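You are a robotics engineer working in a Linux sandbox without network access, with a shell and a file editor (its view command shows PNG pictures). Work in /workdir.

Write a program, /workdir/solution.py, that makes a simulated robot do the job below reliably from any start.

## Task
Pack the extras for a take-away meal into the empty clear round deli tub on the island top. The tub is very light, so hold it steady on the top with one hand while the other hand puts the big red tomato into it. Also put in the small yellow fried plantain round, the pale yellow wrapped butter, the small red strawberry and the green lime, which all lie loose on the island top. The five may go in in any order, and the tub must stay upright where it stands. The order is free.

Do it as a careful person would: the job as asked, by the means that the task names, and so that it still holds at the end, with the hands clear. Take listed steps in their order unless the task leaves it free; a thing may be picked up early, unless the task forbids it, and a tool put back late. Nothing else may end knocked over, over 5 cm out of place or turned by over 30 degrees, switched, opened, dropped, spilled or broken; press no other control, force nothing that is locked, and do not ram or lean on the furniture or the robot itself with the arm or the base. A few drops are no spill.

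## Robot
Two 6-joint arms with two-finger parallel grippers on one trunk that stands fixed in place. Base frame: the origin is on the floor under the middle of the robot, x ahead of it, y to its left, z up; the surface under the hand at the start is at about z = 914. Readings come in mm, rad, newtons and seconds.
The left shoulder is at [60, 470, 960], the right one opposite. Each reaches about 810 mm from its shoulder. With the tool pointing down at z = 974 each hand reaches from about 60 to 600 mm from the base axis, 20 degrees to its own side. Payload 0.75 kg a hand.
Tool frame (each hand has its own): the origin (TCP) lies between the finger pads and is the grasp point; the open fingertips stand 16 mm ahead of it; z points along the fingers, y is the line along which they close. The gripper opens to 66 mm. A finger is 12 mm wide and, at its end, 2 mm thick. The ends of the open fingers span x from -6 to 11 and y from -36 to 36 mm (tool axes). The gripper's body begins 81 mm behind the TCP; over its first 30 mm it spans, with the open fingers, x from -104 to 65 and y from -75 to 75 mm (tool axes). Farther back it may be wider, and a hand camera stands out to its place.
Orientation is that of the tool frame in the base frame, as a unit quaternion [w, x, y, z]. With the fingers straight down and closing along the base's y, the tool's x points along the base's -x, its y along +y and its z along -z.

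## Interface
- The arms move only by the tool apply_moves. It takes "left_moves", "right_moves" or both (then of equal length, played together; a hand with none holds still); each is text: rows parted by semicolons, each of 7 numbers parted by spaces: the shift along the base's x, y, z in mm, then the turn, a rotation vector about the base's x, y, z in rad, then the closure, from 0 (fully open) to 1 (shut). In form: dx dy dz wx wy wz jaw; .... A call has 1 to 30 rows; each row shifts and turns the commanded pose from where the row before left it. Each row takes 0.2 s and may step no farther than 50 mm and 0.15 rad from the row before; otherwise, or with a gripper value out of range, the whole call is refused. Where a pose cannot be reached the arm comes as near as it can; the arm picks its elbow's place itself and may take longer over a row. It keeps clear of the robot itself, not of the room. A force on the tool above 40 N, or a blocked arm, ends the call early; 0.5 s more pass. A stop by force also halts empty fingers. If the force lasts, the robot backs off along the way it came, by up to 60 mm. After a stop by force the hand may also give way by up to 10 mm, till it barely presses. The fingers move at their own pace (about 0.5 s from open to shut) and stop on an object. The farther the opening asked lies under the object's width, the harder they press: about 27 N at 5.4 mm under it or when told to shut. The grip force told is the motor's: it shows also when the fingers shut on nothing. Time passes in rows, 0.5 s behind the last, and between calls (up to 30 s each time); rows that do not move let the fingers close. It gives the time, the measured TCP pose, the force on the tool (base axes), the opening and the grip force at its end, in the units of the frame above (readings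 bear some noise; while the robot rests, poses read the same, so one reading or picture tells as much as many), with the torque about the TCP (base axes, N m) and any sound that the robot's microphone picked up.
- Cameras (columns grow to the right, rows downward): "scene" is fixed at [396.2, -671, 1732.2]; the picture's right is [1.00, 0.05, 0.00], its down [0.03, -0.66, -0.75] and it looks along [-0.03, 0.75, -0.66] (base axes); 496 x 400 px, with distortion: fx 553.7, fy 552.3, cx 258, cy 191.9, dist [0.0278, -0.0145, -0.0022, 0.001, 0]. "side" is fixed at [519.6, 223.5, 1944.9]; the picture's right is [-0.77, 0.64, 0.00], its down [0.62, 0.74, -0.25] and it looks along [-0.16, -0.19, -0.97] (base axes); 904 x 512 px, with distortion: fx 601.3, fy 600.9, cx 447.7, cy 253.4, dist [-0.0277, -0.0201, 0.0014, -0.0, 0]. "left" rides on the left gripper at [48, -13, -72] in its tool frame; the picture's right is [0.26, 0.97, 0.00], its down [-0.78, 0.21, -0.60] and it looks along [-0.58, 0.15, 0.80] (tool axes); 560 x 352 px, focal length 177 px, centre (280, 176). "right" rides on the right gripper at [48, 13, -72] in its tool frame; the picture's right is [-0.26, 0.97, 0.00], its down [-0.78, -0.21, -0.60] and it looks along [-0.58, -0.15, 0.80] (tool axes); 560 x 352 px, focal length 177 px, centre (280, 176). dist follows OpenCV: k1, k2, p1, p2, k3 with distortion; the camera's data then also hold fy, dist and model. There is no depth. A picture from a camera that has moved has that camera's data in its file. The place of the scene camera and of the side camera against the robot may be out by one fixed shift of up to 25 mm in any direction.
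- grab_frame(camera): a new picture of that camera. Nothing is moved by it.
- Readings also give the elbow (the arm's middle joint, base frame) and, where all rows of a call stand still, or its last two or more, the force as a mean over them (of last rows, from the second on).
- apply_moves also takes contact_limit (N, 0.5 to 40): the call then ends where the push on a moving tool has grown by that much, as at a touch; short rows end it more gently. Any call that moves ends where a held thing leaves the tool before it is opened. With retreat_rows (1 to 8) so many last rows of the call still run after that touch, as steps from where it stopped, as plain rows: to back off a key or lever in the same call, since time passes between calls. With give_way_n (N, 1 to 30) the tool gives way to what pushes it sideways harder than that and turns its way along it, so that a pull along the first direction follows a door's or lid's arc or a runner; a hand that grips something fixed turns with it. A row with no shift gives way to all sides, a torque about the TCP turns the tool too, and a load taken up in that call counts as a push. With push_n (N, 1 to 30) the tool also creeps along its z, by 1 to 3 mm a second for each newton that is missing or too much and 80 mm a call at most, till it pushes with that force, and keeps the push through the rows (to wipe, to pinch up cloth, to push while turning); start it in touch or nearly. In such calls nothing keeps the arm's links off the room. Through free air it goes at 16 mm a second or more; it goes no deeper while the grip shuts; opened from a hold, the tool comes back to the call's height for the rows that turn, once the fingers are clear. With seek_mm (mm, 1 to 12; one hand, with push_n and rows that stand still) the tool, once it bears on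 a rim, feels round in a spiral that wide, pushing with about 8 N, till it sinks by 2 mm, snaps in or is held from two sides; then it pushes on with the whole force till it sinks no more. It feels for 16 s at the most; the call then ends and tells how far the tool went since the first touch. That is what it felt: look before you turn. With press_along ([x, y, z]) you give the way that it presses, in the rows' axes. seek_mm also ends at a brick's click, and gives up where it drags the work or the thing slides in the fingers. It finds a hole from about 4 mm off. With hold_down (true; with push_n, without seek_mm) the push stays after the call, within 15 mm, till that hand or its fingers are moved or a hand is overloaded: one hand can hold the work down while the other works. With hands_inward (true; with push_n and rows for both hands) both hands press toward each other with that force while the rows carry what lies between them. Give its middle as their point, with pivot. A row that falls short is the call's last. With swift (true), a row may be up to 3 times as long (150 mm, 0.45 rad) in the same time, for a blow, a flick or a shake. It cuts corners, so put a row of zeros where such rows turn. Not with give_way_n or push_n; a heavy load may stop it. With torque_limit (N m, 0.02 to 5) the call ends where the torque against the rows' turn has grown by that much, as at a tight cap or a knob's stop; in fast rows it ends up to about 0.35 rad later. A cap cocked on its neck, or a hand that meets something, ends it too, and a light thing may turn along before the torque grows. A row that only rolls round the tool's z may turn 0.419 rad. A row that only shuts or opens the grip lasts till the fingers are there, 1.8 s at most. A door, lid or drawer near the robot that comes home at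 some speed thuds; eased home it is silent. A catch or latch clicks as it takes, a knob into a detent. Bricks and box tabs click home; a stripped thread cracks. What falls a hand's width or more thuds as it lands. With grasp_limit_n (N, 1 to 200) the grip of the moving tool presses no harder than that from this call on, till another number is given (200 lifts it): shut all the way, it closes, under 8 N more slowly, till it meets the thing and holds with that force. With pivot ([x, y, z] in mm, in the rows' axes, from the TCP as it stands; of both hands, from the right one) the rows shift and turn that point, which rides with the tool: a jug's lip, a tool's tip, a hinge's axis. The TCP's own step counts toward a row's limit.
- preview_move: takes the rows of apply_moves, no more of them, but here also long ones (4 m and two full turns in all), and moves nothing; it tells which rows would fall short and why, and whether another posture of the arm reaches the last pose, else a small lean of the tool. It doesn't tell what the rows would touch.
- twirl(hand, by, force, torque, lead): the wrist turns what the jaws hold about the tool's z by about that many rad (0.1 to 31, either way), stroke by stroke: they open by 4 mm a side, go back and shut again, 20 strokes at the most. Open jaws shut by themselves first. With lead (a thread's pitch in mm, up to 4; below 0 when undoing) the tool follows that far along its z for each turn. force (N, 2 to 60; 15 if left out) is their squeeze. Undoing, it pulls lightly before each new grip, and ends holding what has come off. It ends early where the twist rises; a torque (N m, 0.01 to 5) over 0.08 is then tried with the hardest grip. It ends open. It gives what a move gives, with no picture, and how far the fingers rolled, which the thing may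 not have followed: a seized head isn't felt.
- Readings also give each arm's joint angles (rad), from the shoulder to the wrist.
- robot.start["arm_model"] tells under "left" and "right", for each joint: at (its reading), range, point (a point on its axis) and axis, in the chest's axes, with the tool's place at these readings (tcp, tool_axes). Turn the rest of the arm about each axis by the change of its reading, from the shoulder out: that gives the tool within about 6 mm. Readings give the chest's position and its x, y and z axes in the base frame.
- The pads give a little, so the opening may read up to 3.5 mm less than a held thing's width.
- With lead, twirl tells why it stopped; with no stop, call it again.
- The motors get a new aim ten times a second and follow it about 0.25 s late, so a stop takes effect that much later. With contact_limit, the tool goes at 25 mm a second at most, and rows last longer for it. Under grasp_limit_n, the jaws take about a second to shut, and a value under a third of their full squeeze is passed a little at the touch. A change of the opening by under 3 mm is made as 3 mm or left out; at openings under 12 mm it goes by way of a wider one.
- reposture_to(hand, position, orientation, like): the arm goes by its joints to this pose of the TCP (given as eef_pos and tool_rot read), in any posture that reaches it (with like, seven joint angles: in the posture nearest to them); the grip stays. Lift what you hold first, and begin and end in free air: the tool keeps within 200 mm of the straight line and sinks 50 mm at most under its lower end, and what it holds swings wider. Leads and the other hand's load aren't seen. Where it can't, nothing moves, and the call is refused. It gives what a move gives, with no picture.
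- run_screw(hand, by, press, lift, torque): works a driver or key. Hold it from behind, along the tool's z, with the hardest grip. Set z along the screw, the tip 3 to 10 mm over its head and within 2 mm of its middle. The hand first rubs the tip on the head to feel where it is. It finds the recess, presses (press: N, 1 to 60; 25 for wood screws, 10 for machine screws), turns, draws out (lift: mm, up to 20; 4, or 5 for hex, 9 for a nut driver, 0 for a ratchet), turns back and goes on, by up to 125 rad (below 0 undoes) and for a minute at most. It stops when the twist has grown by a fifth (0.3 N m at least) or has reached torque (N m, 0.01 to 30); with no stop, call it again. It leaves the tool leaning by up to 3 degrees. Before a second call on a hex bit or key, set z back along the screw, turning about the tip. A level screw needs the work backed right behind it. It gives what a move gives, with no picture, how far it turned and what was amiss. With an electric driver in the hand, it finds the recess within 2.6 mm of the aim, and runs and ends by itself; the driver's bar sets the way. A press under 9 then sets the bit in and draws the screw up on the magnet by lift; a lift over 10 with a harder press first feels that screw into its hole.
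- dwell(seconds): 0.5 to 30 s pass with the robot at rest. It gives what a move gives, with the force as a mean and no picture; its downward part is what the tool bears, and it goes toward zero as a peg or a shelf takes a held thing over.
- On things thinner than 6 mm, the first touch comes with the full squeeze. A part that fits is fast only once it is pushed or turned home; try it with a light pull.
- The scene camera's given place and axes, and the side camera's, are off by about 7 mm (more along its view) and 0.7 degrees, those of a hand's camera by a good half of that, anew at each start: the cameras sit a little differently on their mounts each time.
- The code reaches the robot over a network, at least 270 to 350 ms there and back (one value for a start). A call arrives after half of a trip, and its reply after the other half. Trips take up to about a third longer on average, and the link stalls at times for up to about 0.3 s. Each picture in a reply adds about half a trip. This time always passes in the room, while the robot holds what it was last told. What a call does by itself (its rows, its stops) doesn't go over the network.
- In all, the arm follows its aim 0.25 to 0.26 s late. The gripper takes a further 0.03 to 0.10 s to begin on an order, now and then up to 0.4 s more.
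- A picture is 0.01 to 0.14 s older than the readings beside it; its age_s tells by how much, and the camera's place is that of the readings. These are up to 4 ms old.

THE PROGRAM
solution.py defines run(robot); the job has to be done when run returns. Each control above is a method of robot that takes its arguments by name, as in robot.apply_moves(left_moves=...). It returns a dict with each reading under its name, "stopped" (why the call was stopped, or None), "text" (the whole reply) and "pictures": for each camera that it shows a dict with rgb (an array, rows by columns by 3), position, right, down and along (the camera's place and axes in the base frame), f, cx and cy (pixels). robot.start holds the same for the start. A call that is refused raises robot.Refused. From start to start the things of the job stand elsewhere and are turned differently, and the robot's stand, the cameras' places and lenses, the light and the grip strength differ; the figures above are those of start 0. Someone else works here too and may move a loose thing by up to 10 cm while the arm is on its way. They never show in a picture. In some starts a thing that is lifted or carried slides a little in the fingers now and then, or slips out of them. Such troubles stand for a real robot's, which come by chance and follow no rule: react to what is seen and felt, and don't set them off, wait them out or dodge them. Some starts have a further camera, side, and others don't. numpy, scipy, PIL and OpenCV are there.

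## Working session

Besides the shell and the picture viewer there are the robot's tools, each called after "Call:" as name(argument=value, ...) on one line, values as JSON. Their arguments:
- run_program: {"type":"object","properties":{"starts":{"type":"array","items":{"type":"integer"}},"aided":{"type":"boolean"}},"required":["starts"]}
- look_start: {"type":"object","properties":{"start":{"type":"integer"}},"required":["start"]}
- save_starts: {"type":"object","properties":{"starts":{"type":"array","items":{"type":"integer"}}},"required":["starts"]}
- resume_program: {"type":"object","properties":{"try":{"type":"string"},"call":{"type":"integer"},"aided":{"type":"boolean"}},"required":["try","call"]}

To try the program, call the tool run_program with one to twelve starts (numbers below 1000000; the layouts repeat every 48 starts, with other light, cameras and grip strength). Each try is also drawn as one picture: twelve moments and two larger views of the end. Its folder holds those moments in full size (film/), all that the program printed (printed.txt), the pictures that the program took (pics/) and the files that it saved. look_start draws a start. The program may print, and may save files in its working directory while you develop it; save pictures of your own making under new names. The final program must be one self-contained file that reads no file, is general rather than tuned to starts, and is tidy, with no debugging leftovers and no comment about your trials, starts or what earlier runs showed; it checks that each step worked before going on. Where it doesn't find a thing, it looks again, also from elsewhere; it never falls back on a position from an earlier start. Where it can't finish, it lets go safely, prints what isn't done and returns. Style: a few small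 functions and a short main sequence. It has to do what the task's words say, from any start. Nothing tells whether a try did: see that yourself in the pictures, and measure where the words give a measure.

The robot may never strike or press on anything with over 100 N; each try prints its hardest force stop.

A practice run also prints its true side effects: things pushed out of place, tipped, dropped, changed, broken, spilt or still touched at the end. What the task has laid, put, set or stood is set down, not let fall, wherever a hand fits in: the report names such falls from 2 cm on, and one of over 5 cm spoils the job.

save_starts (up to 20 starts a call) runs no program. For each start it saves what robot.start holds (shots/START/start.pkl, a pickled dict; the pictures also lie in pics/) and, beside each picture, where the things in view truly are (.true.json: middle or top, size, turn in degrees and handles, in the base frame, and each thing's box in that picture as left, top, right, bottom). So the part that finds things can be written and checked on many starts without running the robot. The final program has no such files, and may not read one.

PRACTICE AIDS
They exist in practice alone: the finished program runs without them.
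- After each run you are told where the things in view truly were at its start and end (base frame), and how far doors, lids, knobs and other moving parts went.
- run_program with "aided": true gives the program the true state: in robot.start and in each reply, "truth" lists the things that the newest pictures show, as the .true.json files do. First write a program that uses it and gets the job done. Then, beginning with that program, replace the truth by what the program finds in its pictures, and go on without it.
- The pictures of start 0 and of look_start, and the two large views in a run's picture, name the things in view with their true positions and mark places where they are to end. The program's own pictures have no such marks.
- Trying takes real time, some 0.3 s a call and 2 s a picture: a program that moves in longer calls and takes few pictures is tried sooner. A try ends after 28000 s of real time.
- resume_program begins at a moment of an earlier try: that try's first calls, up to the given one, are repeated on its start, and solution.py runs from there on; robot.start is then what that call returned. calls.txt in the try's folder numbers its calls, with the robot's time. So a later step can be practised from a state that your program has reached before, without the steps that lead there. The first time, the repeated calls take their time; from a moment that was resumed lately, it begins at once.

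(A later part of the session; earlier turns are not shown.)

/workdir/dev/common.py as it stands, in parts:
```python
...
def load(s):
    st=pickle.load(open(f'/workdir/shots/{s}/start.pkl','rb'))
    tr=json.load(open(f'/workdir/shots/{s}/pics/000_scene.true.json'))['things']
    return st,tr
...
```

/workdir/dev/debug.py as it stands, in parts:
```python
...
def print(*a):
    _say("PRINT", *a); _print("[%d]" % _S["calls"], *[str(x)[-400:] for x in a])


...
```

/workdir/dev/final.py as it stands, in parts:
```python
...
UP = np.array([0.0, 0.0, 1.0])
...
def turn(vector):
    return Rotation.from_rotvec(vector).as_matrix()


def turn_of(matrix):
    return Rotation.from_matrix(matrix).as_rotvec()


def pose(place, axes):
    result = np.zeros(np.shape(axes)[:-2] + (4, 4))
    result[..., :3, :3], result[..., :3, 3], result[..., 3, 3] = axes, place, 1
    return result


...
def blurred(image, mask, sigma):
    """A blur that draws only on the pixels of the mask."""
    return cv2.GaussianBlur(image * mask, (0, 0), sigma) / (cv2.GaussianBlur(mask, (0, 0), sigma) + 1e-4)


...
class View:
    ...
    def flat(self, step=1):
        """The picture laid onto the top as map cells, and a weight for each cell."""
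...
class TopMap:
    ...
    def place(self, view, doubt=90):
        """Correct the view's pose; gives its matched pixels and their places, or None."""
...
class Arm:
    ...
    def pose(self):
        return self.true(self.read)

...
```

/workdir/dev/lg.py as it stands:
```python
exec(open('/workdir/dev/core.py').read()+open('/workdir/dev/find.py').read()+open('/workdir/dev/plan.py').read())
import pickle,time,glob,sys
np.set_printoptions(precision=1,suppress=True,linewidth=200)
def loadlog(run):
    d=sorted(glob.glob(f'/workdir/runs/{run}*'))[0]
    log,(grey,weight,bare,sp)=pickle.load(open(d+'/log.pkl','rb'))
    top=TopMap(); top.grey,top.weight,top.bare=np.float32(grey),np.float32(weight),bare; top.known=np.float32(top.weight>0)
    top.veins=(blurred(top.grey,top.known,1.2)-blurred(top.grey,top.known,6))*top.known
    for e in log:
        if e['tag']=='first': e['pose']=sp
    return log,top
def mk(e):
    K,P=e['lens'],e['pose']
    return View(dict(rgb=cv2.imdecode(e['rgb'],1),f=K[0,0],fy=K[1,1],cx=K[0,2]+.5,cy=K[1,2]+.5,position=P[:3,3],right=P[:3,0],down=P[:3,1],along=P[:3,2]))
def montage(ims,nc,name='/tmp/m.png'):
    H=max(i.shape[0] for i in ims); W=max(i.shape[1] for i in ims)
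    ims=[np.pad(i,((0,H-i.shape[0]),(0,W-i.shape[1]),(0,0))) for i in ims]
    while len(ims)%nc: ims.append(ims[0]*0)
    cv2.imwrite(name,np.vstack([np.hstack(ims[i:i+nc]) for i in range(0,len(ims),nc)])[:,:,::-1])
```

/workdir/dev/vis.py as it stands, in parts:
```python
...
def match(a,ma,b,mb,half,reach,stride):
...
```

Call:
run_program(starts=[308,356,333,315,324,310,336,290,296,292,285,277], aided=true)

```text
start 308: the program ran to its end; ended at 514 s after 284 calls; force stops 0; side effects: none; picture: runs/038_start308/film.png
truly, at the start (base frame, mm): empty deli tub middle [584.0, 32.0, 953.0], turned -118.0 degrees; tomato middle [387.0, 107.0, 938.0], turned 15.0 degrees; fried plantain round middle [526.0, -81.0, 928.0], turned -164.0 degrees; wrapped butter middle [426.0, -318.0, 945.0], turned 128.0 degrees; hulled strawberry middle [701.0, -197.0, 927.0], turned -132.0 degrees; lime middle [479.0, -208.0, 933.0], turned -21.0 degrees
truly, at the end (base frame, mm): empty deli tub middle [571.0, 24.0, 953.0], turned -130.0 degrees; tomato middle [582.0, 33.0, 942.0], turned -57.0 degrees; fried plantain round middle [600.0, 7.0, 1005.0], turned 49.0 degrees; wrapped butter middle [552.0, 22.0, 985.0], turned 0.0 degrees; hulled strawberry middle [560.0, 3.0, 929.0], turned 145.0 degrees; lime middle [596.0, 35.0, 986.0], turned 39.0 degrees; lid middle [648.0, -575.0, 1032.0], turned 180.0 degrees; yogurt tub middle [648.0, -575.0, 974.0], turned 180.0 degrees
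truly, parts that move: lunch box drawer slides from 0 (shut) to 298 (open) mm: 0 at the start, 0 to 0 on the way, 0 at the end; kitchen scale tare button slides from 0 (shut) to 2 (open) mm: -0 at the start, -0 to -0 on the way, -0 at the end; probe thermometer on button slides from 0 (shut) to 3 (open) mm: -0 at the start, -0 to -0 on the way, -0 at the end; linen top drawer slides from 0 (shut) to 298 (open) mm: -0 at the start, -0 to -0 on the way, -0 at the end

start 356: the program ran to its end; ended at 368 s after 204 calls; force stops 0; side effects: none; picture: runs/038_start356/film.png
truly, at the start (base frame, mm): empty deli tub middle [584.0, 32.0, 953.0], turned -118.0 degrees; tomato middle [387.0, 107.0, 938.0], turned 15.0 degrees; fried plantain round middle [526.0, -81.0, 928.0], turned -164.0 degrees; wrapped butter middle [426.0, -318.0, 945.0], turned 127.0 degrees; hulled strawberry middle [701.0, -197.0, 927.0], turned -132.0 degrees; lime middle [479.0, -208.0, 933.0], turned -21.0 degrees
truly, at the end (base frame, mm): empty deli tub middle [573.0, 24.0, 953.0], turned -119.0 degrees; tomato middle [586.0, 31.0, 942.0], turned 137.0 degrees; fried plantain round middle [585.0, 50.0, 985.0], turned 93.0 degrees; wrapped butter middle [551.0, 15.0, 968.0], turned 112.0 degrees; hulled strawberry middle [550.0, 44.0, 930.0], turned 152.0 degrees; lime middle [599.0, 7.0, 984.0], turned 0.0 degrees; lid middle [648.0, -575.0, 1032.0], turned 180.0 degrees; yogurt tub middle [648.0, -575.0, 974.0], turned 180.0 degrees; lid middle [733.0, -493.0, 1113.0], turned -170.0 degrees
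truly, parts that move: kitchen scale tare button slides from 0 (shut) to 2 (open) mm: -0 at the start, -0 to -0 on the way, -0 at the end; lunch box drawer slides from 0 (shut) to 298 (open) mm: 0 at the start, 0 to 0 on the way, 0 at the end; probe thermometer on button slides from 0 (shut) to 3 (open) mm: -0 at the start, -0 to -0 on the way, -0 at the end; linen top drawer slides from 0 (shut) to 298 (open) mm: -0 at the start, -0 to -0 on the way, -0 at the end

start 333: the program ran to its end; ended at 405 s after 225 calls; force stops 0; side effects: none; picture: runs/038_start333/film.png
truly, at the start (base frame, mm): empty deli tub middle [509.0, 108.0, 953.0], turned 140.0 degrees; tomato middle [361.0, 246.0, 938.0], turned 178.0 degrees; fried plantain round middle [408.0, -33.0, 928.0], turned -170.0 degrees; wrapped butter middle [491.0, -23.0, 945.0], turned 169.0 degrees; hulled strawberry middle [427.0, -111.0, 927.0], turned -66.0 degrees; lime middle [362.0, -308.0, 933.0], turned 53.0 degrees; kitchen scale tare button middle [644.0, 405.0, 933.0], slid to -0.0 (shut 0.0, open 2.0)
truly, at the end (base frame, mm): empty deli tub middle [508.0, 117.0, 953.0], turned 152.0 degrees; tomato middle [499.0, 122.0, 942.0], turned -71.0 degrees; fried plantain round middle [500.0, 147.0, 979.0], turned 132.0 degrees; wrapped butter middle [526.0, 115.0, 990.0], turned -123.0 degrees; hulled strawberry middle [534.0, 105.0, 931.0], turned -48.0 degrees; lime middle [482.0, 109.0, 987.0], turned 121.0 degrees; lid middle [598.0, -525.0, 1032.0], turned 180.0 degrees; yogurt tub middle [598.0, -525.0, 974.0], turned 180.0 degrees; lid middle [683.0, -443.0, 1113.0], turned -170.0 degrees; kitchen scale tare button middle [644.0, 405.0, 933.0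], slid to -0.0 (shut 0.0, open 2.0); oil bottle middle [683.0, -443.0, 1016.0], turned -170.0 degrees; empty blue sachet middle [510.0, -715.0, 925.0], turned -150.0 degrees; vacuum flask lid middle [683.0, -608.0, 1071.0], turned 155.0 degrees
truly, parts that move: kitchen scale tare button slides from 0 (shut) to 2 (open) mm: -0 at the start, -0 to -0 on the way, -0 at the end; lunch box drawer slides from 0 (shut) to 298 (open) mm: 0 at the start, 0 to 0 on the way, 0 at the end; probe thermometer on button slides from 0 (shut) to 3 (open) mm: -0 at the start, -0 to -0 on the way, -0 at the end; linen top drawer slides from 0 (shut) to 298 (open) mm: -0 at the start, -0 to -0 on the way, -0 at the end; kitchen timer start button slides from 0 (shut) to 3 (open) mm: -0 at the start, -0 to -0 on the way, -0 at the end; cutlery top drawer slides from 0 (shut) to 298 (open) mm: 0 at the start, 0 to 0 on the way, 0 at the end

start 315: the program ran to its end; ended at 420 s after 242 calls; force stops 0; side effects: none; picture: runs/038_start315/film.png
truly, at the start (base frame, mm): empty deli tub middle [586.0, 263.0, 953.0], turned 162.0 degrees; tomato middle [397.0, 259.0, 938.0], turned -159.0 degrees; fried plantain round middle [512.0, 77.0, 928.0], turned -119.0 degrees; wrapped butter middle [489.0, -8.0, 945.0], turned -125.0 degrees; hulled strawberry middle [629.0, -195.0, 927.0], turned 87.0 degrees; lime middle [397.0, -201.0, 933.0], turned 78.0 degrees; lid middle [648.0, -475.0, 1032.0], turned 180.0 degrees; yogurt tub middle [648.0, -475.0, 974.0], turned 180.0 degrees; empty blue sachet middle [560.0, -665.0, 925.0], turned -150.0 degrees; folded salmon slice middle [511.0, -798.0, 979.0], turned 163.0 degrees; folded salmon slice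 middle [567.0, -771.0, 981.0], turned 85.0 degrees; lid middle [733.0, -393.0, 1113.0], turned -170.0 degrees; folded salmon slice middle [522.0, -802.0, 956.0], turned 127.0 degrees
truly, at the end (base frame, mm): empty deli tub middle [583.0, 260.0, 953.0], turned 160.0 degrees; tomato middle [570.0, 253.0, 942.0], turned -160.0 degrees; fried plantain round middle [579.0, 228.0, 987.0], turned -3.0 degrees; wrapped butter middle [600.0, 273.0, 993.0], turned -67.0 degrees; hulled strawberry middle [610.0, 272.0, 931.0], turned 102.0 degrees; lime middle [558.0, 269.0, 983.0], turned 109.0 degrees; lid middle [648.0, -475.0, 1032.0], turned 180.0 degrees; yogurt tub middle [648.0, -475.0, 974.0], turned 180.0 degrees; empty blue sachet middle [560.0, -665.0, 925.0], turned -150.0 degrees; lid middle [733.0, -393.0, 1113.0], turned -170.0 degrees; kitchen scale tare button middle [694.0, 455.0, 933.0], slid to -0.0 (shut 0.0, open 2.0)
truly, parts that move: lunch box drawer slides from 0 (shut) to 298 (open) mm: 0 at the start, 0 to 0 on the way, 0 at the end; kitchen scale tare button slides from 0 (shut) to 2 (open) mm: -0 at the start, -0 to -0 on the way, -0 at the end; probe thermometer on button slides from 0 (shut) to 3 (open) mm: -0 at the start, -0 to -0 on the way, -0 at the end; kitchen timer start button slides from 0 (shut) to 3 (open) mm: -0 at the start, -0 to -0 on the way, -0 at the end; kitchen timer dial turns from 0 (shut) to 270 (open) degrees: 0 at the start, 0 to 0 on the way, 0 at the end; cutlery top drawer slides from 0 (shut) to 298 (open) mm: 0 at the start, 0 to 0 on the way, 0 at the end
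[83] Not done: the other hand does not reach the tub to steady it.

start 324: the program ran to its end; ended at 462 s after 249 calls; force stops 0; side effects: none; picture: runs/038_start324/film.png
truly, at the start (base frame, mm): empty deli tub middle [539.0, 98.0, 953.0], turned 161.0 degrees; tomato middle [423.0, 235.0, 938.0], turned 85.0 degrees; fried plantain round middle [345.0, 21.0, 928.0], turned -151.0 degrees; wrapped butter middle [424.0, -139.0, 945.0], turned 10.0 degrees; hulled strawberry middle [651.0, -232.0, 927.0], turned -106.0 degrees; lime middle [396.0, -349.0, 933.0], turned 46.0 degrees; kitchen scale tare button middle [644.0, 405.0, 933.0], slid to -0.0 (shut 0.0, open 2.0)
truly, at the end (base frame, mm): empty deli tub middle [547.0, 85.0, 953.0], turned 165.0 degrees; tomato middle [541.0, 97.0, 942.0], turned -2.0 degrees; fried plantain round middle [577.0, 100.0, 1000.0], turned -140.0 degrees; wrapped butter middle [552.0, 64.0, 979.0], turned -11.0 degrees; hulled strawberry middle [561.0, 60.0, 931.0], turned -118.0 degrees; lime middle [531.0, 112.0, 992.0], turned -40.0 degrees; lid middle [598.0, -525.0, 1032.0], turned 180.0 degrees; yogurt tub middle [598.0, -525.0, 974.0], turned 180.0 degrees; lid middle [683.0, -443.0, 1113.0], turned -170.0 degrees; kitchen scale tare button middle [644.0, 405.0, 933.0], slid to -0.0 (shut 0.0, open 2.0); oil bottle middle [683.0, -443.0, 1016.0], turned -170.0 degrees; empty blue sachet middle [510.0, -715.0, 925.0], turned -150.0 degrees; vacuum flask lid middle [683.0, -608.0, 1071.0], turned 155.0 degrees
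truly, parts that move: kitchen scale tare button slides from 0 (shut) to 2 (open) mm: -0 at the start, -0 to -0 on the way, -0 at the end; lunch box drawer slides from 0 (shut) to 298 (open) mm: 0 at the start, 0 to 0 on the way, 0 at the end; probe thermometer on button slides from 0 (shut) to 3 (open) mm: -0 at the start, -0 to -0 on the way, -0 at the end; kitchen timer start button slides from 0 (shut) to 3 (open) mm: -0 at the start, -0 to -0 on the way, -0 at the end

start 310: the program ran to its end; ended at 782 s after 419 calls; force stops 0; side effects: none; picture: runs/038_start310/film.png
truly, at the start (base frame, mm): empty deli tub middle [423.0, 148.0, 953.0], turned -8.0 degrees; tomato middle [353.0, 374.0, 938.0], turned 50.0 degrees; fried plantain round middle [309.0, 190.0, 928.0], turned -56.0 degrees; wrapped butter middle [293.0, -10.0, 945.0], turned -38.0 degrees; hulled strawberry middle [543.0, -128.0, 927.0], turned -129.0 degrees; lime middle [440.0, -245.0, 933.0], turned -65.0 degrees; lid middle [548.0, -425.0, 1032.0], turned 180.0 degrees; yogurt tub middle [548.0, -425.0, 974.0], turned 180.0 degrees; empty blue sachet middle [460.0, -615.0, 925.0], turned -150.0 degrees; vacuum flask lid middle [634.0, -508.0, 1071.0], turned 155.0 degrees; folded salmon slice middle [411.0, -748.0, 979.0], turned 163.0 degrees; folded salmon slice middle [467.0, -721.0, 981.0], turned 85.0 degrees; lid middle [633.0, -343.0, 1113.0], turned -170.0 degrees; folded salmon slice middle [422.0, -752.0, 956.0], turned 127.0 degrees; folded salmon slice middle [473.0, -738.0, 965.0], turned 116.0 degrees; vacuum flask middle [635.0, -505.0, 989.0], turned 155.0 degrees
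truly, at the end (base frame, mm): empty deli tub middle [425.0, 153.0, 953.0], turned -16.0 degrees; tomato middle [403.0, 145.0, 999.0], turned 5.0 degrees; fried plantain round middle [432.0, 179.0, 969.0], turned -9.0 degrees; wrapped butter middle [417.0, 154.0, 945.0], turned -23.0 degrees; hulled strawberry middle [458.0, 143.0, 937.0], turned -12.0 degrees; lime middle [452.0, 140.0, 971.0], turned -13.0 degrees; lid middle [548.0, -425.0, 1032.0], turned 180.0 degrees; yogurt tub middle [548.0, -425.0, 974.0], turned 180.0 degrees; empty blue sachet middle [460.0, -615.0, 925.0], turned -150.0 degrees; lid middle [633.0, -343.0, 1113.0], turned -170.0 degrees; vacuum flask lid middle [634.0, -508.0, 1071.0], turned 155.0 degrees; oil bottle middle [633.0, -343.0, 1016.0], turned -170.0 degrees; kitchen scale tare button middle [594.0, 505.0, 933.0], slid to -0.0 (shut 0.0, open 2.0); folded salmon slice middle [467.0, -721.0, 981.0], turned 85.0 degrees; folded salmon slice middle [411.0, -748.0, 979.0], turned 163.0 degrees; vacuum flask middle [635.0, -505.0, 989.0], turned 155.0 degrees
truly, parts that move: lunch box drawer slides from 0 (shut) to 298 (open) mm: 0 at the start, 0 to 0 on the way, 0 at the end; kitchen scale tare button slides from 0 (shut) to 2 (open) mm: -0 at the start, -0 to -0 on the way, -0 at the end; probe thermometer on button slides from 0 (shut) to 3 (open) mm: -0 at the start, -0 to -0 on the way, -0 at the end; cutlery top drawer slides from 0 (shut) to 298 (open) mm: 0 at the start, 0 to 0 on the way, 0 at the end; linen top drawer slides from 0 (shut) to 298 (open) mm: -0 at the start, -0 to -0 on the way, -0 at the end
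[92] Setback: the fingers missed the tub
[153] Setback: the fingers missed the tub
[212] Setback: the fingers missed the tub

start 336: the program ran to its end; ended at 375 s after 217 calls; force stops 0; side effects: none; picture: runs/038_start336/film.png
truly, at the start (base frame, mm): empty deli tub middle [529.0, 170.0, 953.0], turned 136.0 degrees; tomato middle [384.0, 342.0, 938.0], turned 67.0 degrees; fried plantain round middle [392.0, 190.0, 928.0], turned -23.0 degrees; wrapped butter middle [456.0, 34.0, 945.0], turned 88.0 degrees; hulled strawberry middle [407.0, -147.0, 927.0], turned -29.0 degrees; lime middle [509.0, -140.0, 933.0], turned -121.0 degrees; lid middle [598.0, -475.0, 1032.0], turned 180.0 degrees; yogurt tub middle [598.0, -475.0, 974.0], turned 180.0 degrees; empty blue sachet middle [510.0, -665.0, 925.0], turned -150.0 degrees; lid middle [683.0, -393.0, 1113.0], turned -170.0 degrees; vacuum flask lid middle [684.0, -558.0, 1071.0], turned 155.0 degrees; folded salmon slice middle [461.0, -798.0, 979.0], turned 163.0 degrees; oil bottle middle [683.0, -393.0, 1016.0], turned -170.0 degrees; vacuum flask middle [685.0, -555.0, 989.0], turned 155.0 degrees; folded salmon slice middle [441.0, -841.0, 981.0], turned 164.0 degrees; cutlery top drawer middle [472.0, -545.0, 751.0], slid to 0.0 (shut 0.0, open 298.0)
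truly, at the end (base frame, mm): empty deli tub middle [528.0, 175.0, 953.0], turned 139.0 degrees; tomato middle [519.0, 164.0, 942.0], turned 77.0 degrees; fried plantain round middle [512.0, 149.0, 984.0], turned -4.0 degrees; wrapped butter middle [514.0, 191.0, 995.0], turned 44.0 degrees; hulled strawberry middle [557.0, 182.0, 933.0], turned -43.0 degrees; lime middle [550.0, 165.0, 979.0], turned -138.0 degrees; lid middle [598.0, -475.0, 1032.0], turned 180.0 degrees; yogurt tub middle [598.0, -475.0, 974.0], turned 180.0 degrees; empty blue sachet middle [510.0, -665.0, 925.0], turned -150.0 degrees; lid middle [683.0, -393.0, 1113.0], turned -170.0 degrees; kitchen scale tare button middle [644.0, 455.0, 933.0], slid to -0.0 (shut 0.0, open 2.0); oil bottle middle [683.0, -393.0, 1016.0], turned -170.0 degrees; vacuum flask lid middle [684.0, -558.0, 1071.0], turned 155.0 degrees; cutlery top drawer middle [472.0, -545.0, 751.0], slid to 0.0 (shut 0.0, open 298.0); folded salmon slice middle [461.0, -798.0, 979.0], turned 163.0 degrees; vacuum flask middle [685.0, -555.0, 989.0], turned 155.0 degrees
truly, parts that move: cutlery top drawer slides from 0 (shut) to 298 (open) mm: 0 at the start, 0 to 0 on the way, 0 at the end; lunch box drawer slides from 0 (shut) to 298 (open) mm: 0 at the start, 0 to 0 on the way, 0 at the end; kitchen scale tare button slides from 0 (shut) to 2 (open) mm: -0 at the start, -0 to -0 on the way, -0 at the end; probe thermometer on button slides from 0 (shut) to 3 (open) mm: -0 at the start, -0 to -0 on the way, -0 at the end; linen top drawer slides from 0 (shut) to 298 (open) mm: -0 at the start, -0 to -0 on the way, -0 at the end

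start 290: the program ran to its end; ended at 431 s after 245 calls; force stops 0; side effects: none; picture: runs/038_start290/film.png
truly, at the start (base frame, mm): empty deli tub middle [444.0, 72.0, 953.0], turned 37.0 degrees; tomato middle [374.0, 337.0, 938.0], turned -173.0 degrees; fried plantain round middle [292.0, 125.0, 928.0], turned 158.0 degrees; wrapped butter middle [343.0, -70.0, 945.0], turned -46.0 degrees; hulled strawberry middle [544.0, -149.0, 927.0], turned 125.0 degrees; lime middle [465.0, -211.0, 933.0], turned 51.0 degrees; lunch box drawer middle [423.0, 85.0, 768.0], slid to 0.0 (shut 0.0, open 298.0); lid middle [633.0, -343.0, 1113.0], turned -170.0 degrees
truly, at the end (base frame, mm): empty deli tub middle [453.0, 75.0, 953.0], turned 40.0 degrees; tomato middle [444.0, 89.0, 942.0], turned 159.0 degrees; fried plantain round middle [422.0, 82.0, 1000.0], turned -115.0 degrees; wrapped butter middle [465.0, 56.0, 974.0], turned -117.0 degrees; hulled strawberry middle [480.0, 71.0, 931.0], turned 150.0 degrees; lime middle [459.0, 104.0, 981.0], turned -44.0 degrees; lid middle [548.0, -425.0, 1032.0], turned 180.0 degrees; yogurt tub middle [548.0, -425.0, 974.0], turned 180.0 degrees; empty blue sachet middle [460.0, -615.0, 925.0], turned -150.0 degrees; lid middle [633.0, -343.0, 1113.0], turned -170.0 degrees; vacuum flask lid middle [633.0, -508.0, 1071.0], turned 155.0 degrees; kitchen scale tare button middle [594.0, 505.0, 933.0], slid to -0.0 (shut 0.0, open 2.0); oil bottle middle [633.0, -343.0, 1016.0], turned -170.0 degrees; folded salmon slice middle [467.0, -721.0, 981.0], turned 85.0 degrees; folded salmon slice middle [411.0, -748.0, 979.0], turned 163.0 degrees; vacuum flask middle [635.0, -505.0,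 989.0], turned 155.0 degrees
truly, parts that move: lunch box drawer slides from 0 (shut) to 298 (open) mm: 0 at the start, 0 to 0 on the way, 0 at the end; kitchen scale tare button slides from 0 (shut) to 2 (open) mm: -0 at the start, -0 to -0 on the way, -0 at the end; probe thermometer on button slides from 0 (shut) to 3 (open) mm: -0 at the start, -0 to -0 on the way, -0 at the end; cutlery top drawer slides from 0 (shut) to 298 (open) mm: 0 at the start, 0 to 0 on the way, 0 at the end
[132] Setback: the butter slipped from the fingers

start 296: the program ran to its end; ended at 410 s after 239 calls; force stops 0; side effects: none; picture: runs/038_start296/film.png
truly, at the start (base frame, mm): empty deli tub middle [518.0, 38.0, 953.0], turned 122.0 degrees; tomato middle [425.0, 186.0, 938.0], turned 141.0 degrees; fried plantain round middle [399.0, -55.0, 928.0], turned -70.0 degrees; wrapped butter middle [474.0, -172.0, 945.0], turned 54.0 degrees; hulled strawberry middle [640.0, -236.0, 927.0], turned -99.0 degrees; lime middle [392.0, -313.0, 933.0], turned -39.0 degrees; kitchen timer start button middle [616.0, 631.0, 948.0], slid to -0.0 (shut 0.0, open 3.0); kitchen timer dial middle [630.0, 668.0, 954.0], turned to 0.0 degrees (shut 0.0, open 270.0)
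truly, at the end (base frame, mm): empty deli tub middle [521.0, 36.0, 953.0], turned 118.0 degrees; tomato middle [508.0, 43.0, 942.0], turned -133.0 degrees; fried plantain round middle [534.0, 65.0, 992.0], turned 164.0 degrees; wrapped butter middle [531.0, 13.0, 981.0], turned -137.0 degrees; hulled strawberry middle [534.0, 10.0, 932.0], turned -90.0 degrees; lime middle [493.0, 49.0, 984.0], turned -122.0 degrees; lid middle [598.0, -625.0, 1032.0], turned 180.0 degrees; yogurt tub middle [598.0, -625.0, 974.0], turned 180.0 degrees; lid middle [683.0, -543.0, 1113.0], turned -170.0 degrees; kitchen scale tare button middle [644.0, 305.0, 933.0], slid to -0.0 (shut 0.0, open 2.0); kitchen timer start button middle [616.0, 631.0, 948.0], slid to -0.0 (shut 0.0, open 3.0); oil bottle middle [683.0, -543.0, 1016.0], turned -170.0 degrees
truly, parts that move: kitchen timer start button slides from 0 (shut) to 3 (open) mm: -0 at the start, -0 to -0 on the way, -0 at the end; kitchen timer dial turns from 0 (shut) to 270 (open) degrees: 0 at the start, 0 to 0 on the way, 0 at the end; kitchen scale tare button slides from 0 (shut) to 2 (open) mm: -0 at the start, -0 to -0 on the way, -0 at the end; lunch box drawer slides from 0 (shut) to 298 (open) mm: 0 at the start, 0 to 0 on the way, 0 at the end; probe thermometer on button slides from 0 (shut) to 3 (open) mm: -0 at the start, -0 to -0 on the way, -0 at the end

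start 292: the program ran to its end; ended at 432 s after 241 calls; force stops 0; side effects: none; picture: runs/038_start292/film.png
truly, at the start (base frame, mm): empty deli tub middle [454.0, 56.0, 953.0], turned -161.0 degrees; tomato middle [309.0, 83.0, 938.0], turned 108.0 degrees; fried plantain round middle [339.0, -72.0, 928.0], turned 15.0 degrees; wrapped butter middle [297.0, -230.0, 945.0], turned 57.0 degrees; hulled strawberry middle [474.0, -418.0, 927.0], turned 144.0 degrees; lime middle [418.0, -252.0, 933.0], turned -125.0 degrees; kitchen timer dial middle [580.0, 618.0, 954.0], turned to 0.0 degrees (shut 0.0, open 270.0); kitchen timer middle [590.0, 610.0, 929.0], turned -90.0 degrees; lunch box drawer middle [423.0, -165.0, 768.0], slid to 0.0 (shut 0.0, open 298.0)
truly, at the end (base frame, mm): empty deli tub middle [455.0, 55.0, 953.0], turned -162.0 degrees; tomato middle [444.0, 64.0, 942.0], turned 39.0 degrees; fried plantain round middle [461.0, 88.0, 995.0], turned -95.0 degrees; wrapped butter middle [467.0, 33.0, 981.0], turned -78.0 degrees; hulled strawberry middle [481.0, 42.0, 931.0], turned 74.0 degrees; lime middle [427.0, 67.0, 983.0], turned -113.0 degrees; lid middle [548.0, -675.0, 1032.0], turned 180.0 degrees; lid middle [633.0, -593.0, 1113.0], turned -170.0 degrees; yogurt tub middle [548.0, -675.0, 974.0], turned 180.0 degrees; kitchen scale tare button middle [594.0, 255.0, 933.0], slid to -0.0 (shut 0.0, open 2.0); oil bottle middle [633.0, -593.0, 1016.0], turned -170.0 degrees; kitchen timer middle [590.0, 610.0, 929.0], turned -90.0 degrees; probe thermometer on button middle [682.0, -448.0, 936.0], slid to -0.0 (shut 0.0, open 3.0); linen top drawer middle [413.0, 415.0, 705.0], slid to -0.0 (shut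 0.0, open 298.0)
truly, parts that move: kitchen timer dial turns from 0 (shut) to 270 (open) degrees: 0 at the start, 0 to 0 on the way, 0 at the end; lunch box drawer slides from 0 (shut) to 298 (open) mm: 0 at the start, 0 to 0 on the way, 0 at the end; kitchen scale tare button slides from 0 (shut) to 2 (open) mm: -0 at the start, -0 to -0 on the way, -0 at the end; kitchen timer start button slides from 0 (shut) to 3 (open) mm: -0 at the start, -0 to -0 on the way, -0 at the end; linen top drawer slides from 0 (shut) to 298 (open) mm: -0 at the start, -0 to -0 on the way, -0 at the end; probe thermometer on button slides from 0 (shut) to 3 (open) mm: -0 at the start, -0 to -0 on the way, -0 at the end

start 285: the program ran to its end; ended at 414 s after 230 calls; force stops 0; side effects: none; picture: runs/038_start285/film.png
truly, at the start (base frame, mm): empty deli tub middle [509.0, 108.0, 953.0], turned 140.0 degrees; tomato middle [361.0, 246.0, 938.0], turned 178.0 degrees; fried plantain round middle [408.0, -33.0, 928.0], turned -170.0 degrees; wrapped butter middle [491.0, -23.0, 945.0], turned 169.0 degrees; hulled strawberry middle [427.0, -111.0, 927.0], turned -66.0 degrees; lime middle [362.0, -308.0, 933.0], turned 53.0 degrees
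truly, at the end (base frame, mm): empty deli tub middle [514.0, 108.0, 953.0], turned 149.0 degrees; tomato middle [513.0, 121.0, 942.0], turned -84.0 degrees; fried plantain round middle [533.0, 131.0, 984.0], turned -59.0 degrees; wrapped butter middle [490.0, 109.0, 993.0], turned 49.0 degrees; hulled strawberry middle [528.0, 85.0, 931.0], turned -34.0 degrees; lime middle [537.0, 93.0, 970.0], turned 122.0 degrees; lid middle [598.0, -525.0, 1032.0], turned 180.0 degrees; yogurt tub middle [598.0, -525.0, 974.0], turned 180.0 degrees; lid middle [683.0, -443.0, 1113.0], turned -170.0 degrees; kitchen scale tare button middle [644.0, 405.0, 933.0], slid to -0.0 (shut 0.0, open 2.0); oil bottle middle [683.0, -443.0, 1016.0], turned -170.0 degrees; empty blue sachet middle [510.0, -715.0, 925.0], turned -150.0 degrees; vacuum flask lid middle [683.0, -608.0, 1071.0], turned 155.0 degrees
truly, parts that move: lunch box drawer slides from 0 (shut) to 298 (open) mm: 0 at the start, 0 to 0 on the way, 0 at the end; kitchen scale tare button slides from 0 (shut) to 2 (open) mm: -0 at the start, -0 to -0 on the way, -0 at the end; probe thermometer on button slides from 0 (shut) to 3 (open) mm: -0 at the start, -0 to -0 on the way, -0 at the end; linen top drawer slides from 0 (shut) to 298 (open) mm: -0 at the start, -0 to -0 on the way, -0 at the end; kitchen timer start button slides from 0 (shut) to 3 (open) mm: -0 at the start, -0 to -0 on the way, -0 at the end

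start 277: the program ran to its end; ended at 426 s after 240 calls; force stops 0; side effects: none; picture: runs/038_start277/film.png
truly, at the start (base frame, mm): empty deli tub middle [486.0, 67.0, 953.0], turned -170.0 degrees; tomato middle [518.0, 251.0, 938.0], turned 96.0 degrees; fried plantain round middle [322.0, 135.0, 928.0], turned 22.0 degrees; wrapped butter middle [329.0, -83.0, 945.0], turned -127.0 degrees; hulled strawberry middle [520.0, -90.0, 927.0], turned -51.0 degrees; lime middle [490.0, -239.0, 933.0], turned -34.0 degrees
truly, at the end (base frame, mm): empty deli tub middle [485.0, 52.0, 953.0], turned -167.0 degrees; tomato middle [475.0, 61.0, 943.0], turned 174.0 degrees; fried plantain round middle [462.0, 73.0, 1001.0], turned 110.0 degrees; wrapped butter middle [473.0, 31.0, 986.0], turned -96.0 degrees; hulled strawberry middle [507.0, 34.0, 931.0], turned -65.0 degrees; lime middle [500.0, 75.0, 990.0], turned -152.0 degrees; lid middle [598.0, -525.0, 1032.0], turned 180.0 degrees; yogurt tub middle [598.0, -525.0, 974.0], turned 180.0 degrees; lid middle [683.0, -443.0, 1113.0], turned -170.0 degrees; kitchen scale tare button middle [644.0, 405.0, 933.0], slid to -0.0 (shut 0.0, open 2.0); oil bottle middle [683.0, -443.0, 1016.0], turned -170.0 degrees; empty blue sachet middle [510.0, -715.0, 925.0], turned -150.0 degrees; vacuum flask lid middle [683.0, -608.0, 1071.0], turned 155.0 degrees
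truly, parts that move: lunch box drawer slides from 0 (shut) to 298 (open) mm: 0 at the start, 0 to 0 on the way, 0 at the end; kitchen scale tare button slides from 0 (shut) to 2 (open) mm: -0 at the start, -0 to -0 on the way, -0 at the end; probe thermometer on button slides from 0 (shut) to 3 (open) mm: -0 at the start, -0 to -0 on the way, -0 at the end; cutlery top drawer slides from 0 (shut) to 298 (open) mm: 0 at the start, 0 to 0 on the way, 0 at the end
```

```bash
cd /workdir/dev; grep -v "moved err" ../runs/038_start310/log.txt | awk '/-- hold_tub/{f=14} f>0{print; f--}' | cut -c1-230; python3 e7.py 038 | tail -13
```

```text
[ 79 139s] -- hold_tub right left
[ 82 147s]    jaw right 30.0 -> 30.9 0.1
[ 84 152s] NOT PLACED
[ 85 152s]    tub moved 1.4 [-2. -2.] tilt (0, -8.0, [423.0, 148.0, 953.0]) ['0.1/5.9', '2.4/5.1']
[ 91 162s]    lowered right [-50.1 -19.4  80.8] ang [-20.  60. 114.] err [-0.9  0.7 -0.4] [ 0.1 -0.   0.4] F 10
[ 92 164s]    jaw right 0.0 -> 0.0 10.1
[ 92 164s] PRINT Setback: the fingers missed the tub
[ 92 164s] == free_hands
[ 95 169s]    jaw right 18.0 -> 17.9 0.2
[100 181s] -- set_down left
[102 187s]    look left jump [ 0.4  5.5 -0.8] [ 0.5 -1.2  0.5]
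[106 194s]    lowered left [ -39.8 -112.    38.8] ang [ -0.  -0. -68.] err [-0.3  0.4 -0.5] [-0.8 -0.6 -0.2] F 17 load [ -40.9 -109.8   26.7] true [ -38. -110.   26.]
[107 196s]    jaw left 60.1 -> 60.1 0.0
[112 205s] == survey
[141 260s] -- hold_tub right left
[144 271s]    jaw right 30.0 -> 29.9 0.1
[146 277s] NOT PLACED
[147 277s]    tub moved 2.2 [-2. -2.] tilt (0, -8.0, [423.0, 148.0, 953.0]) ['0.5/5.1', '5.4/5.5']
[152 285s]    lowered right [-48.3 -23.7  81.3] ang [-23.  55. 119.] err [ 0.2 -0.9  0.6] [ 0.3 -0.2 -0.4] F 12
[153 288s]    jaw right 0.0 -> 0.0 0.0
[153 288s] PRINT Setback: the fingers missed the tub
[153 288s] == free_hands
[156 292s]    jaw right 18.0 -> 17.9 0.1
[160 302s] -- set_down left
[162 308s]    look left jump [ 0.  -1.7  0.2] [ 0.4  0.  -0.3]
[166 315s]    lowered left [-103.9  -49.9   37. ] ang [ 7. -0. -0.] err [1.7 0.  0.2] [-0.   0.2  0.2] F 14 load [-102.2  -49.8   27.5] true [-100.  -52.   26.]
[167 316s]    jaw left 60.9 -> 60.8 0.1
[172 324s] == survey
[201 378s] -- hold_tub right left
[204 389s]    jaw right 30.0 -> 29.9 0.1
[206 395s] NOT PLACED
[207 395s]    tub moved 1.4 [-4. -2.] tilt (0, -8.0, [423.0, 148.0, 953.0]) ['0.7/5.3', '2.2/5.2']
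[211 402s]    lowered right [-50.6 -18.4  81.4] ang [-17.  57. 112.] err [-1.1  0.9  0.8] [0.1 0.2 0.5] F 16
[212 404s]    jaw right 0.0 -> 0.0 16.5
[212 404s] PRINT Setback: the fingers missed the tub
[212 404s] == free_hands
[215 410s]    jaw right 18.0 -> 17.9 0.0
[219 420s] -- set_down left
[221 426s]    look left jump [-0.4  1.8 -1. ] [-1.3 -0.4  0.3]
[224 432s]    lowered left [ -75.8 -122.7   37.2] ang [-0. -0. 38.] err [ 0.1  1.5 -2.4] [1.1 0.7 0. ] F 27 load [ -77.6 -122.3   24.9] true [ -77. -125.   25.]
[225 433s]    jaw left 60.9 -> 60.8 0.0
[230 442s] == survey
[340 637s] -- hold_tub right left
[343 648s]    jaw right 30.0 -> 31.2 0.0
[345 654s] NOT PLACED
[346 654s]    tub moved 0.0 [-3. -1.] tilt (0, -12.0, [419.0, 150.0, 953.0]) ['0.1/5.0', '3.4/5.5']
[351 662s]    lowered right [-52.7 -10.6  80.8] ang [ -9.  62. 104.] err [ 0.2 -0.3 -2.3] [-0.2 -0.  -0.2] F 15
[352 665s]    jaw right 0.0 -> 2.3 5.6
[352 665s] -- put_in left 
[354 670s]    look left jump [-1.2 -3.9  4.5] [-0.6 -0.3 -0.1]
[362 682s]    lowered left [-20.4   6.8  96.1] ang [-13. -23.  57.] err [-2.1 -0.7 -0.1] [0.1 0.2 0.4] F 8 load [-24.8   2.1  91.4] true [-21.   9.  90.]
[363 683s]    jaw left 59.8 -> 60.1 0.3
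[369 693s]    jaw right 20.3 -> 20.3 0.1
[372 697s] -- check_packed right tomato
[376 707s]    look right jump [ 0.2  0.  -0.2] [-0.3  0.4 -0.2]
[377 707s]    tub moved 3.0 [-10.  -7.] tilt (0, -16.0, [426.0, 153.0, 953.0]) ['4.8/5.1', '0.5/5.6']
038_277 | s r28 b -39 z17 | t r13 b 138 z29 | b r24 b-120 z72 t 88 | l r27 b  57 z76 | p r31 b 138 z87 t 62
038_324 | s r29 b -61 z17 | t r13 b 117 z28 | b r22 b -77 z65 t117 | l r31 b 121 z78 | p r34 b  27 z86 t 51
038_290 | s r27 b  -8 z17 | t r17 b 123 z28 | b r22 b -58 z60 t108 | l r30 b  78 z67 | p r32 b 167 z86 t 57
038_310 | s r34 b -17 z23 | t r23 b-160 z85 | b r 8 b 173 z31 t103 | l r30 b -26 z57 | p r27 b  75 z55 t 51
038_336 | s r30 b  14 z19 | t r14 b-129 z28 | b r21 b 131 z81 t 59 | l r24 b -24 z65 | p r31 b-122 z70 t 91
038_292 | s r29 b -27 z17 | t r14 b 141 z28 | b r25 b -61 z67 t 82 | l r30 b 157 z69 | p r34 b  80 z81 t 50
038_315 | s r30 b  24 z17 | t r15 b-152 z28 | b r21 b  37 z79 t 64 | l r27 b 160 z69 | p r32 b -97 z73 t 74
038_285 | s r27 b -59 z17 | t r13 b  94 z28 | b r24 b 178 z79 t101 | l r27 b -33 z56 | p r30 b  50 z70 t 42
038_296 | s r29 b -63 z18 | t r15 b 152 z28 | b r25 b -67 z67 t 76 | l r31 b 155 z70 | p r32 b  66 z78 t 56
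038_333 | s r29 b -25 z17 | t r10 b 151 z28 | b r18 b  -6 z76 t 64 | l r27 b-163 z73 | p r31 b 105 z65 t 11
038_356 | s r30 b 139 z16 | t r15 b  28 z28 | b r24 b-158 z54 t132 | l r31 b -33 z70 | p r29 b  65 z71 t 73
12 mean [18. 33. 67. 68. 76.] sd [ 2. 16. 13.  6. 10.]
max [71. 76. 78. 79. 79. 81. 81. 85. 86. 86. 87. 91.]
```

```bash
cd /workdir/dev; cat > h4.py <<'E'
exec(open('lg.py').read())
log,top=loadlog(sys.argv[1]); ims=[]
for n in eval(sys.argv[2]):
    e=[e for e in log if e['call']==n][0]; v=mk(e); print(n,e['tag'],v.pose[:3,3],v.pose[:3,2]*100)
    g,w=v.flat(2); m=np.float32(w>0)
    print(' cells',m.sum(),'known',(m*top.known[::2,::2]).sum(),'placed',top.place(v,50) is not None)
    ims.append(v.rgb)
    im=np.uint8(np.clip((g-blurred(g,m,12))*400+128,0,255)*m); ims.append(np.dstack([im,im,np.maximum(im,np.uint8(top.known[::2,::2]*60))]))
montage(ims,2)
E
python3 h4.py 038_start310 "[84,146,206]"; grep -c "NOT PLACED" ../runs/0[23][0-9]_*/log.txt | grep -v ":0"
```

```text
84 right [ 391.8   44.1 1032.5] [-21.7  96.3  16.2]
 cells 13742.0 known 13036.0 placed False
146 right [ 397.5   39.9 1035.4] [-27.2  95.5  11.5]
 cells 14350.0 known 13707.0 placed False
206 right [ 386.4   47.  1038.6] [-20.4  97.5   9. ]
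 cells 15819.0 known 15121.0 placed False
../runs/020_start21/log.txt:1
../runs/021_start24/log.txt:1
../runs/029_start170/log.txt:3
../runs/029_start212/log.txt:5
../runs/034_start214/log.txt:2
../runs/038_start310/log.txt:4
```

View /tmp/m.png

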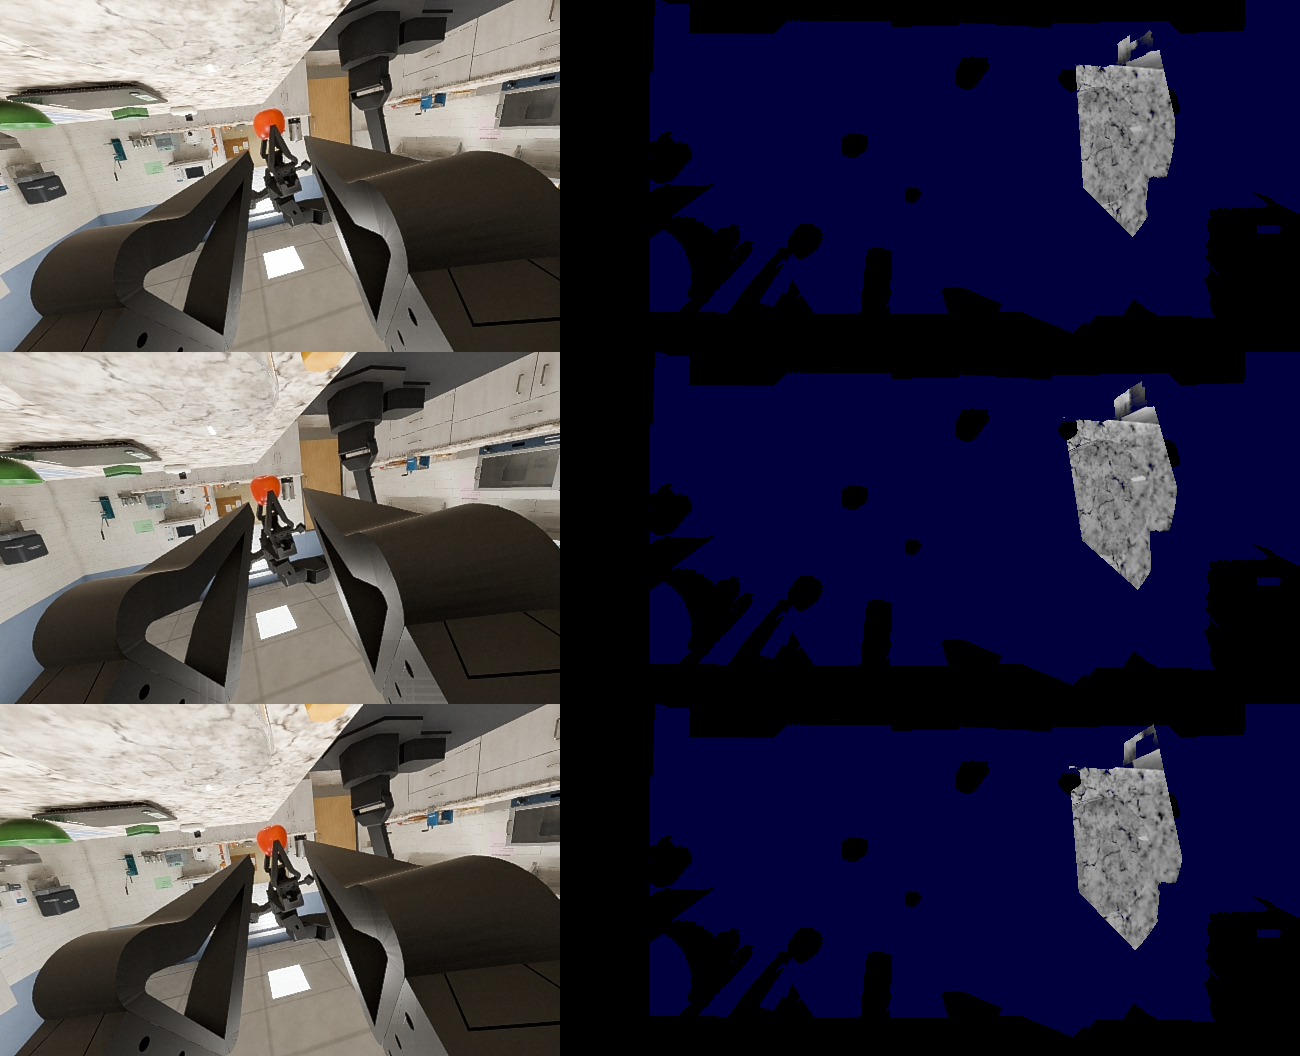

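```bash
cd /workdir/dev; cat > h5.py <<'E'
import pickle,glob,re,sys,numpy as np
rows=[]
for d in sorted(sum([glob.glob('/workdir/runs/'+a+'*') for a in sys.argv[1:]],[])):
    log,_=pickle.load(open(d+'/log.pkl','rb')); L=open(d+'/log.txt').read().split('\n')[:-1]
    P={e['call']:e for e in log}; step=''
    for l in L:
        m=re.match(r'\[ *(\d+)',l)
        if not m: continue
        if '-- ' in l or '== ' in l: step=l.split(']',1)[1].strip()
        if 'NOT PLACED' in l or ' look ' in l:
            e=P.get(int(m.group(1)))
            if e and 'pose' in e: rows.append((np.degrees(np.arcsin(e['pose'][2,2])),d.split('/')[-1],step,'NOT' if 'NOT' in l else l.split('jump')[1]))
rows.sort(reverse=True)
for r in rows[:45]: print('%3.0f %s %s %s'%r)
print(len(rows))
for r in rows[45:]:
    if r[3]=='NOT': print('%3.0f %s %s %s'%r)
print(np.sort([r[0] for r in rows if 'hold_tub' in r[2]]).round())
E
python3 h5.py 028 029 034 037 038
```

```text
 22 034_start192 -- hold_tub right left  [ 0.9 -1.6  3.7] [ 1.5 -1.8  0.2]
 20 028_start144 -- hold_tub right left  [ 0.4 -1.6  3.7] [ 1.5 -1.2  1. ]
 20 029_start192 -- hold_tub right left  [ 3.1 -2.5  3.7] [ 0.8 -2.1  0.5]
 19 038_start336 -- hold_tub right left  [ 0.7 -3.1  3.3] [ 1.4 -0.8  0.6]
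 19 037_start192 -- hold_tub right left  [-0.9 -1.1  2.5] [ 0.7 -1.4  0.2]
 16 029_start209 -- hold_tub right left  [ 4.1 -2.1 -1. ] [-0.7 -1.  -1.2]
 14 038_start336 -- put_in left  [-0.1 -0.6  8.8] [-1.2  0.3  0.1]
 14 028_start161 -- hold_tub right left  [ 3.4 -2.3 -1. ] [-0.7 -1.1 -1.4]
 14 028_start147 -- hold_tub right left  [ 5.8 -4.2  6.6] [ 3.1 -2.3  0.8]
 12 028_start142 -- hold_tub right left  [ 4.8 -3.7  5. ] [ 3.1 -2.3  0.8]
 12 029_start180 -- hold_tub right left  [ 0.5 -3.8  3.6] [ 1.4 -0.7 -0.2]
 11 037_start189 -- put_in right  [10.1 -1.7 -3. ] [ 0.3 -0.7 -0.7]
 10 034_start180 -- hold_tub right left  [-0.6 -2.3  3. ] [ 1.1 -1.  -0.2]
 10 038_start333 -- hold_tub right left  [-2.3  3.1 -5.4] [-3.3 -1.4 -0.7]
 10 037_start180 -- hold_tub right left  [-0.9 -2.8  2.6] [ 0.9 -0.8 -0.2]
 10 034_start196 -- hold_tub right left  [  8.3 -10.4   3.8] [ 4.6 -4.1  0.7]
 10 029_start207 -- hold_tub right left  [ 1.4 -2.   2.1] [-0.2 -1.6  0.4]
 10 038_start356 -- hold_tub right left  [ 0.1  0.5 -3.8] [1.8 0.9 0.2]
 10 034_start260 -- hold_tub right left  [-0.9  1.2 -0. ] [ 1.8  0.  -0.3]
  9 034_start212 -- hold_tub right left  [ 1.1  0.1 -1.1] [ 0.7  1.1 -0.2]
  9 034_start189 -- hold_tub right left  [-2.1  2.1 -5. ] [-3.3 -1.  -0.9]
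  9 029_start185 -- hold_tub right left  [ 0.9  2.4 -0.5] [-0.9 -0.4 -1. ]
  9 038_start310 -- hold_tub right left NOT
  9 037_start189 -- hold_tub right left  [-2.2  2.2 -4.6] [-3.2 -0.9 -1.1]
  9 038_start310 -- hold_tub right left NOT
  9 034_start214 -- hold_tub right left NOT
  9 028_start141 -- hold_tub right left  [-1.8  2.7 -5.4] [-2.9 -0.5 -0.8]
  8 037_start260 -- hold_tub right left  [ 1.1 -1.  -0.8] [ 0.7  1.1 -0.3]
  8 034_start214 -- hold_tub right left NOT
  8 037_start180 -- put_in right  [-4.   1.1  5.6] [-0.3 -0.3  0.3]
  8 028_start142 -- pick left lime  [-4.3 -3.1  2.1] [ 1.2 -1.4  1.2]
  8 038_start324 -- hold_tub right left  [-1.6 -0.3  3.5] [ 0.5 -0.5 -0.2]
  8 038_start308 -- hold_tub right left  [ 1.  -0.9 -4.8] [ 0.5  2.7 -0.1]
  8 037_start212 -- put_in right  [-2.1  7.1  4.4] [ 0.   0.3 -1.4]
  8 037_start164 -- put_in right  [-2.2  6.8  2.9] [-0.1  0.6 -1.6]
  8 029_start196 -- put_in right  [-4.4 -1.5  8.8] [ 3.4 -0.5  0.1]
  8 038_start285 -- hold_tub right left  [-3.1  0.8 -5.6] [-3.3 -1.  -0.2]
  8 037_start141 -- hold_tub right left  [-1.7  2.5 -6.1] [-3.  -0.7 -0.8]
  7 034_start212 -- pick left plantain  [-0.4 -1.1  0.1] [ 1.  -1.6 -0.2]
  7 038_start333 -- put_in right  [ 9.  -0.8 -4. ] [ 0.5 -1.  -0.8]
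  7 028_start164 -- hold_tub right left  [-0.3  1.2  0.7] [-0.1  0.7 -0.5]
  7 037_start214 -- hold_tub right left  [10.2 -7.4 -5.1] [4.5 1.  1.4]
  7 038_start310 -- hold_tub right left NOT
  7 037_start200 -- hold_tub right left  [-2.5  5.8  0.5] [-1.   1.5 -1.5]
  7 029_start180 -- pick left butter  [ 0.1 -3.5 -1. ] [-1.2  1.  -1.6]
2186
  5 038_start310 -- hold_tub right left NOT
-10 029_start212 -- pick right strawberry NOT
-10 029_start212 -- pick right strawberry NOT
-31 029_start212 == survey NOT
-44 029_start212 == survey NOT
-45 029_start212 == survey NOT
-51 029_start170 -- pick right strawberry NOT
-51 029_start170 -- pick right strawberry NOT
-53 029_start170 -- pick right strawberry NOT
[-65. -61. -61. -61. -59.  -4.  -4.   1.   1.   2.   2.   2.   3.   4.
   4.   4.   5.   5.   5.   6.   6.   6.   6.   7.   7.   7.   7.   8.
   8.   8.   8.   8.   8.   9.   9.   9.   9.   9.   9.   9.   9.  10.
  10.  10.  10.  10.  10.  10.  12.  12.  14.  14.  16.  19.  19.  20.
  20.  22.]
```

```bash
cd /workdir/dev; cat > h6.py <<'E'
exec(open('lg.py').read())
import re
for run in sys.argv[1:]:
    log,top=loadlog(run); d=sorted(glob.glob(f'/workdir/runs/{run}*'))[0]; L=open(d+'/log.txt').read().split('\n')
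    for n in [int(re.match(r'\[ *(\d+)',l).group(1)) for l in L if 'NOT PLACED' in l]:
        e=[e for e in log if e['call']==n][0]; v=mk(e); g=v.pose; out='%s %d'%(run,n)
        side=np.cross(UP,g[:3,2]); side/=np.linalg.norm(side)
        for t in (0,0.035,0.07,-0.035,-0.07):
            v.pose=pose(g[:3,3],turn(t*side)@g[:3,:3]); r=top.place(v,50)
            out+=' | %s'%('no' if r is None else '%d %s %s'%(len(r[0]),v.pose[:3,3]-g[:3,3],np.degrees(turn_of(v.pose[:3,:3]@g[:3,:3].T))))
        print(out)
E
python3 h6.py 038_start310 034_start214 029_start212 029_start170
```

```text
038_start310 84 | no | no | no | no | 173 [ 4.4 -0.3  4.6] [ 5.9  1.1 -1.5]
038_start310 146 | no | no | no | no | 191 [ 1.9 -7.3  2.1] [ 6.6  2.1 -2. ]
038_start310 206 | no | no | no | 222 [ 1.6 -7.9  2. ] [ 5.8  1.7 -2.2] | 220 [ 1.6 -7.9  2. ] [ 5.8  1.7 -2.2]
038_start310 345 | no | no | no | 112 [9.5 2.7 7.8] [3.1 1.  4.7] | 114 [9.5 2.6 7.8] [3.1 1.  4.7]
034_start214 86 | no | no | no | no | 171 [ 4.4 -0.7  3.8] [ 6.   1.  -1.9]
034_start214 146 | no | no | no | no | 180 [ 2.5 -7.   2. ] [ 6.3  1.5 -2.1]
029_start212 18 | no | no | no | no | no
029_start212 34 | no | no | no | no | no
029_start212 36 | no | no | no | no | no
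029_start212 38 | no | no | 39 [-78.5 -20.2 -72.6] [ 0.9 -4.8  0.1] | no | no
029_start212 41 | no | no | no | no | no
029_start170 17 | no | 453 [-20.6  -9.8 -64.9] [-0.9 -0.3 -1.9] | 459 [-20.6  -9.8 -64.9] [-0.9 -0.3 -1.9] | no | no
029_start170 40 | no | no | 249 [-24.7 -13.8 -76.1] [-0.3  0.1 -0.5] | no | no
029_start170 64 | no | no | no | no | no
```

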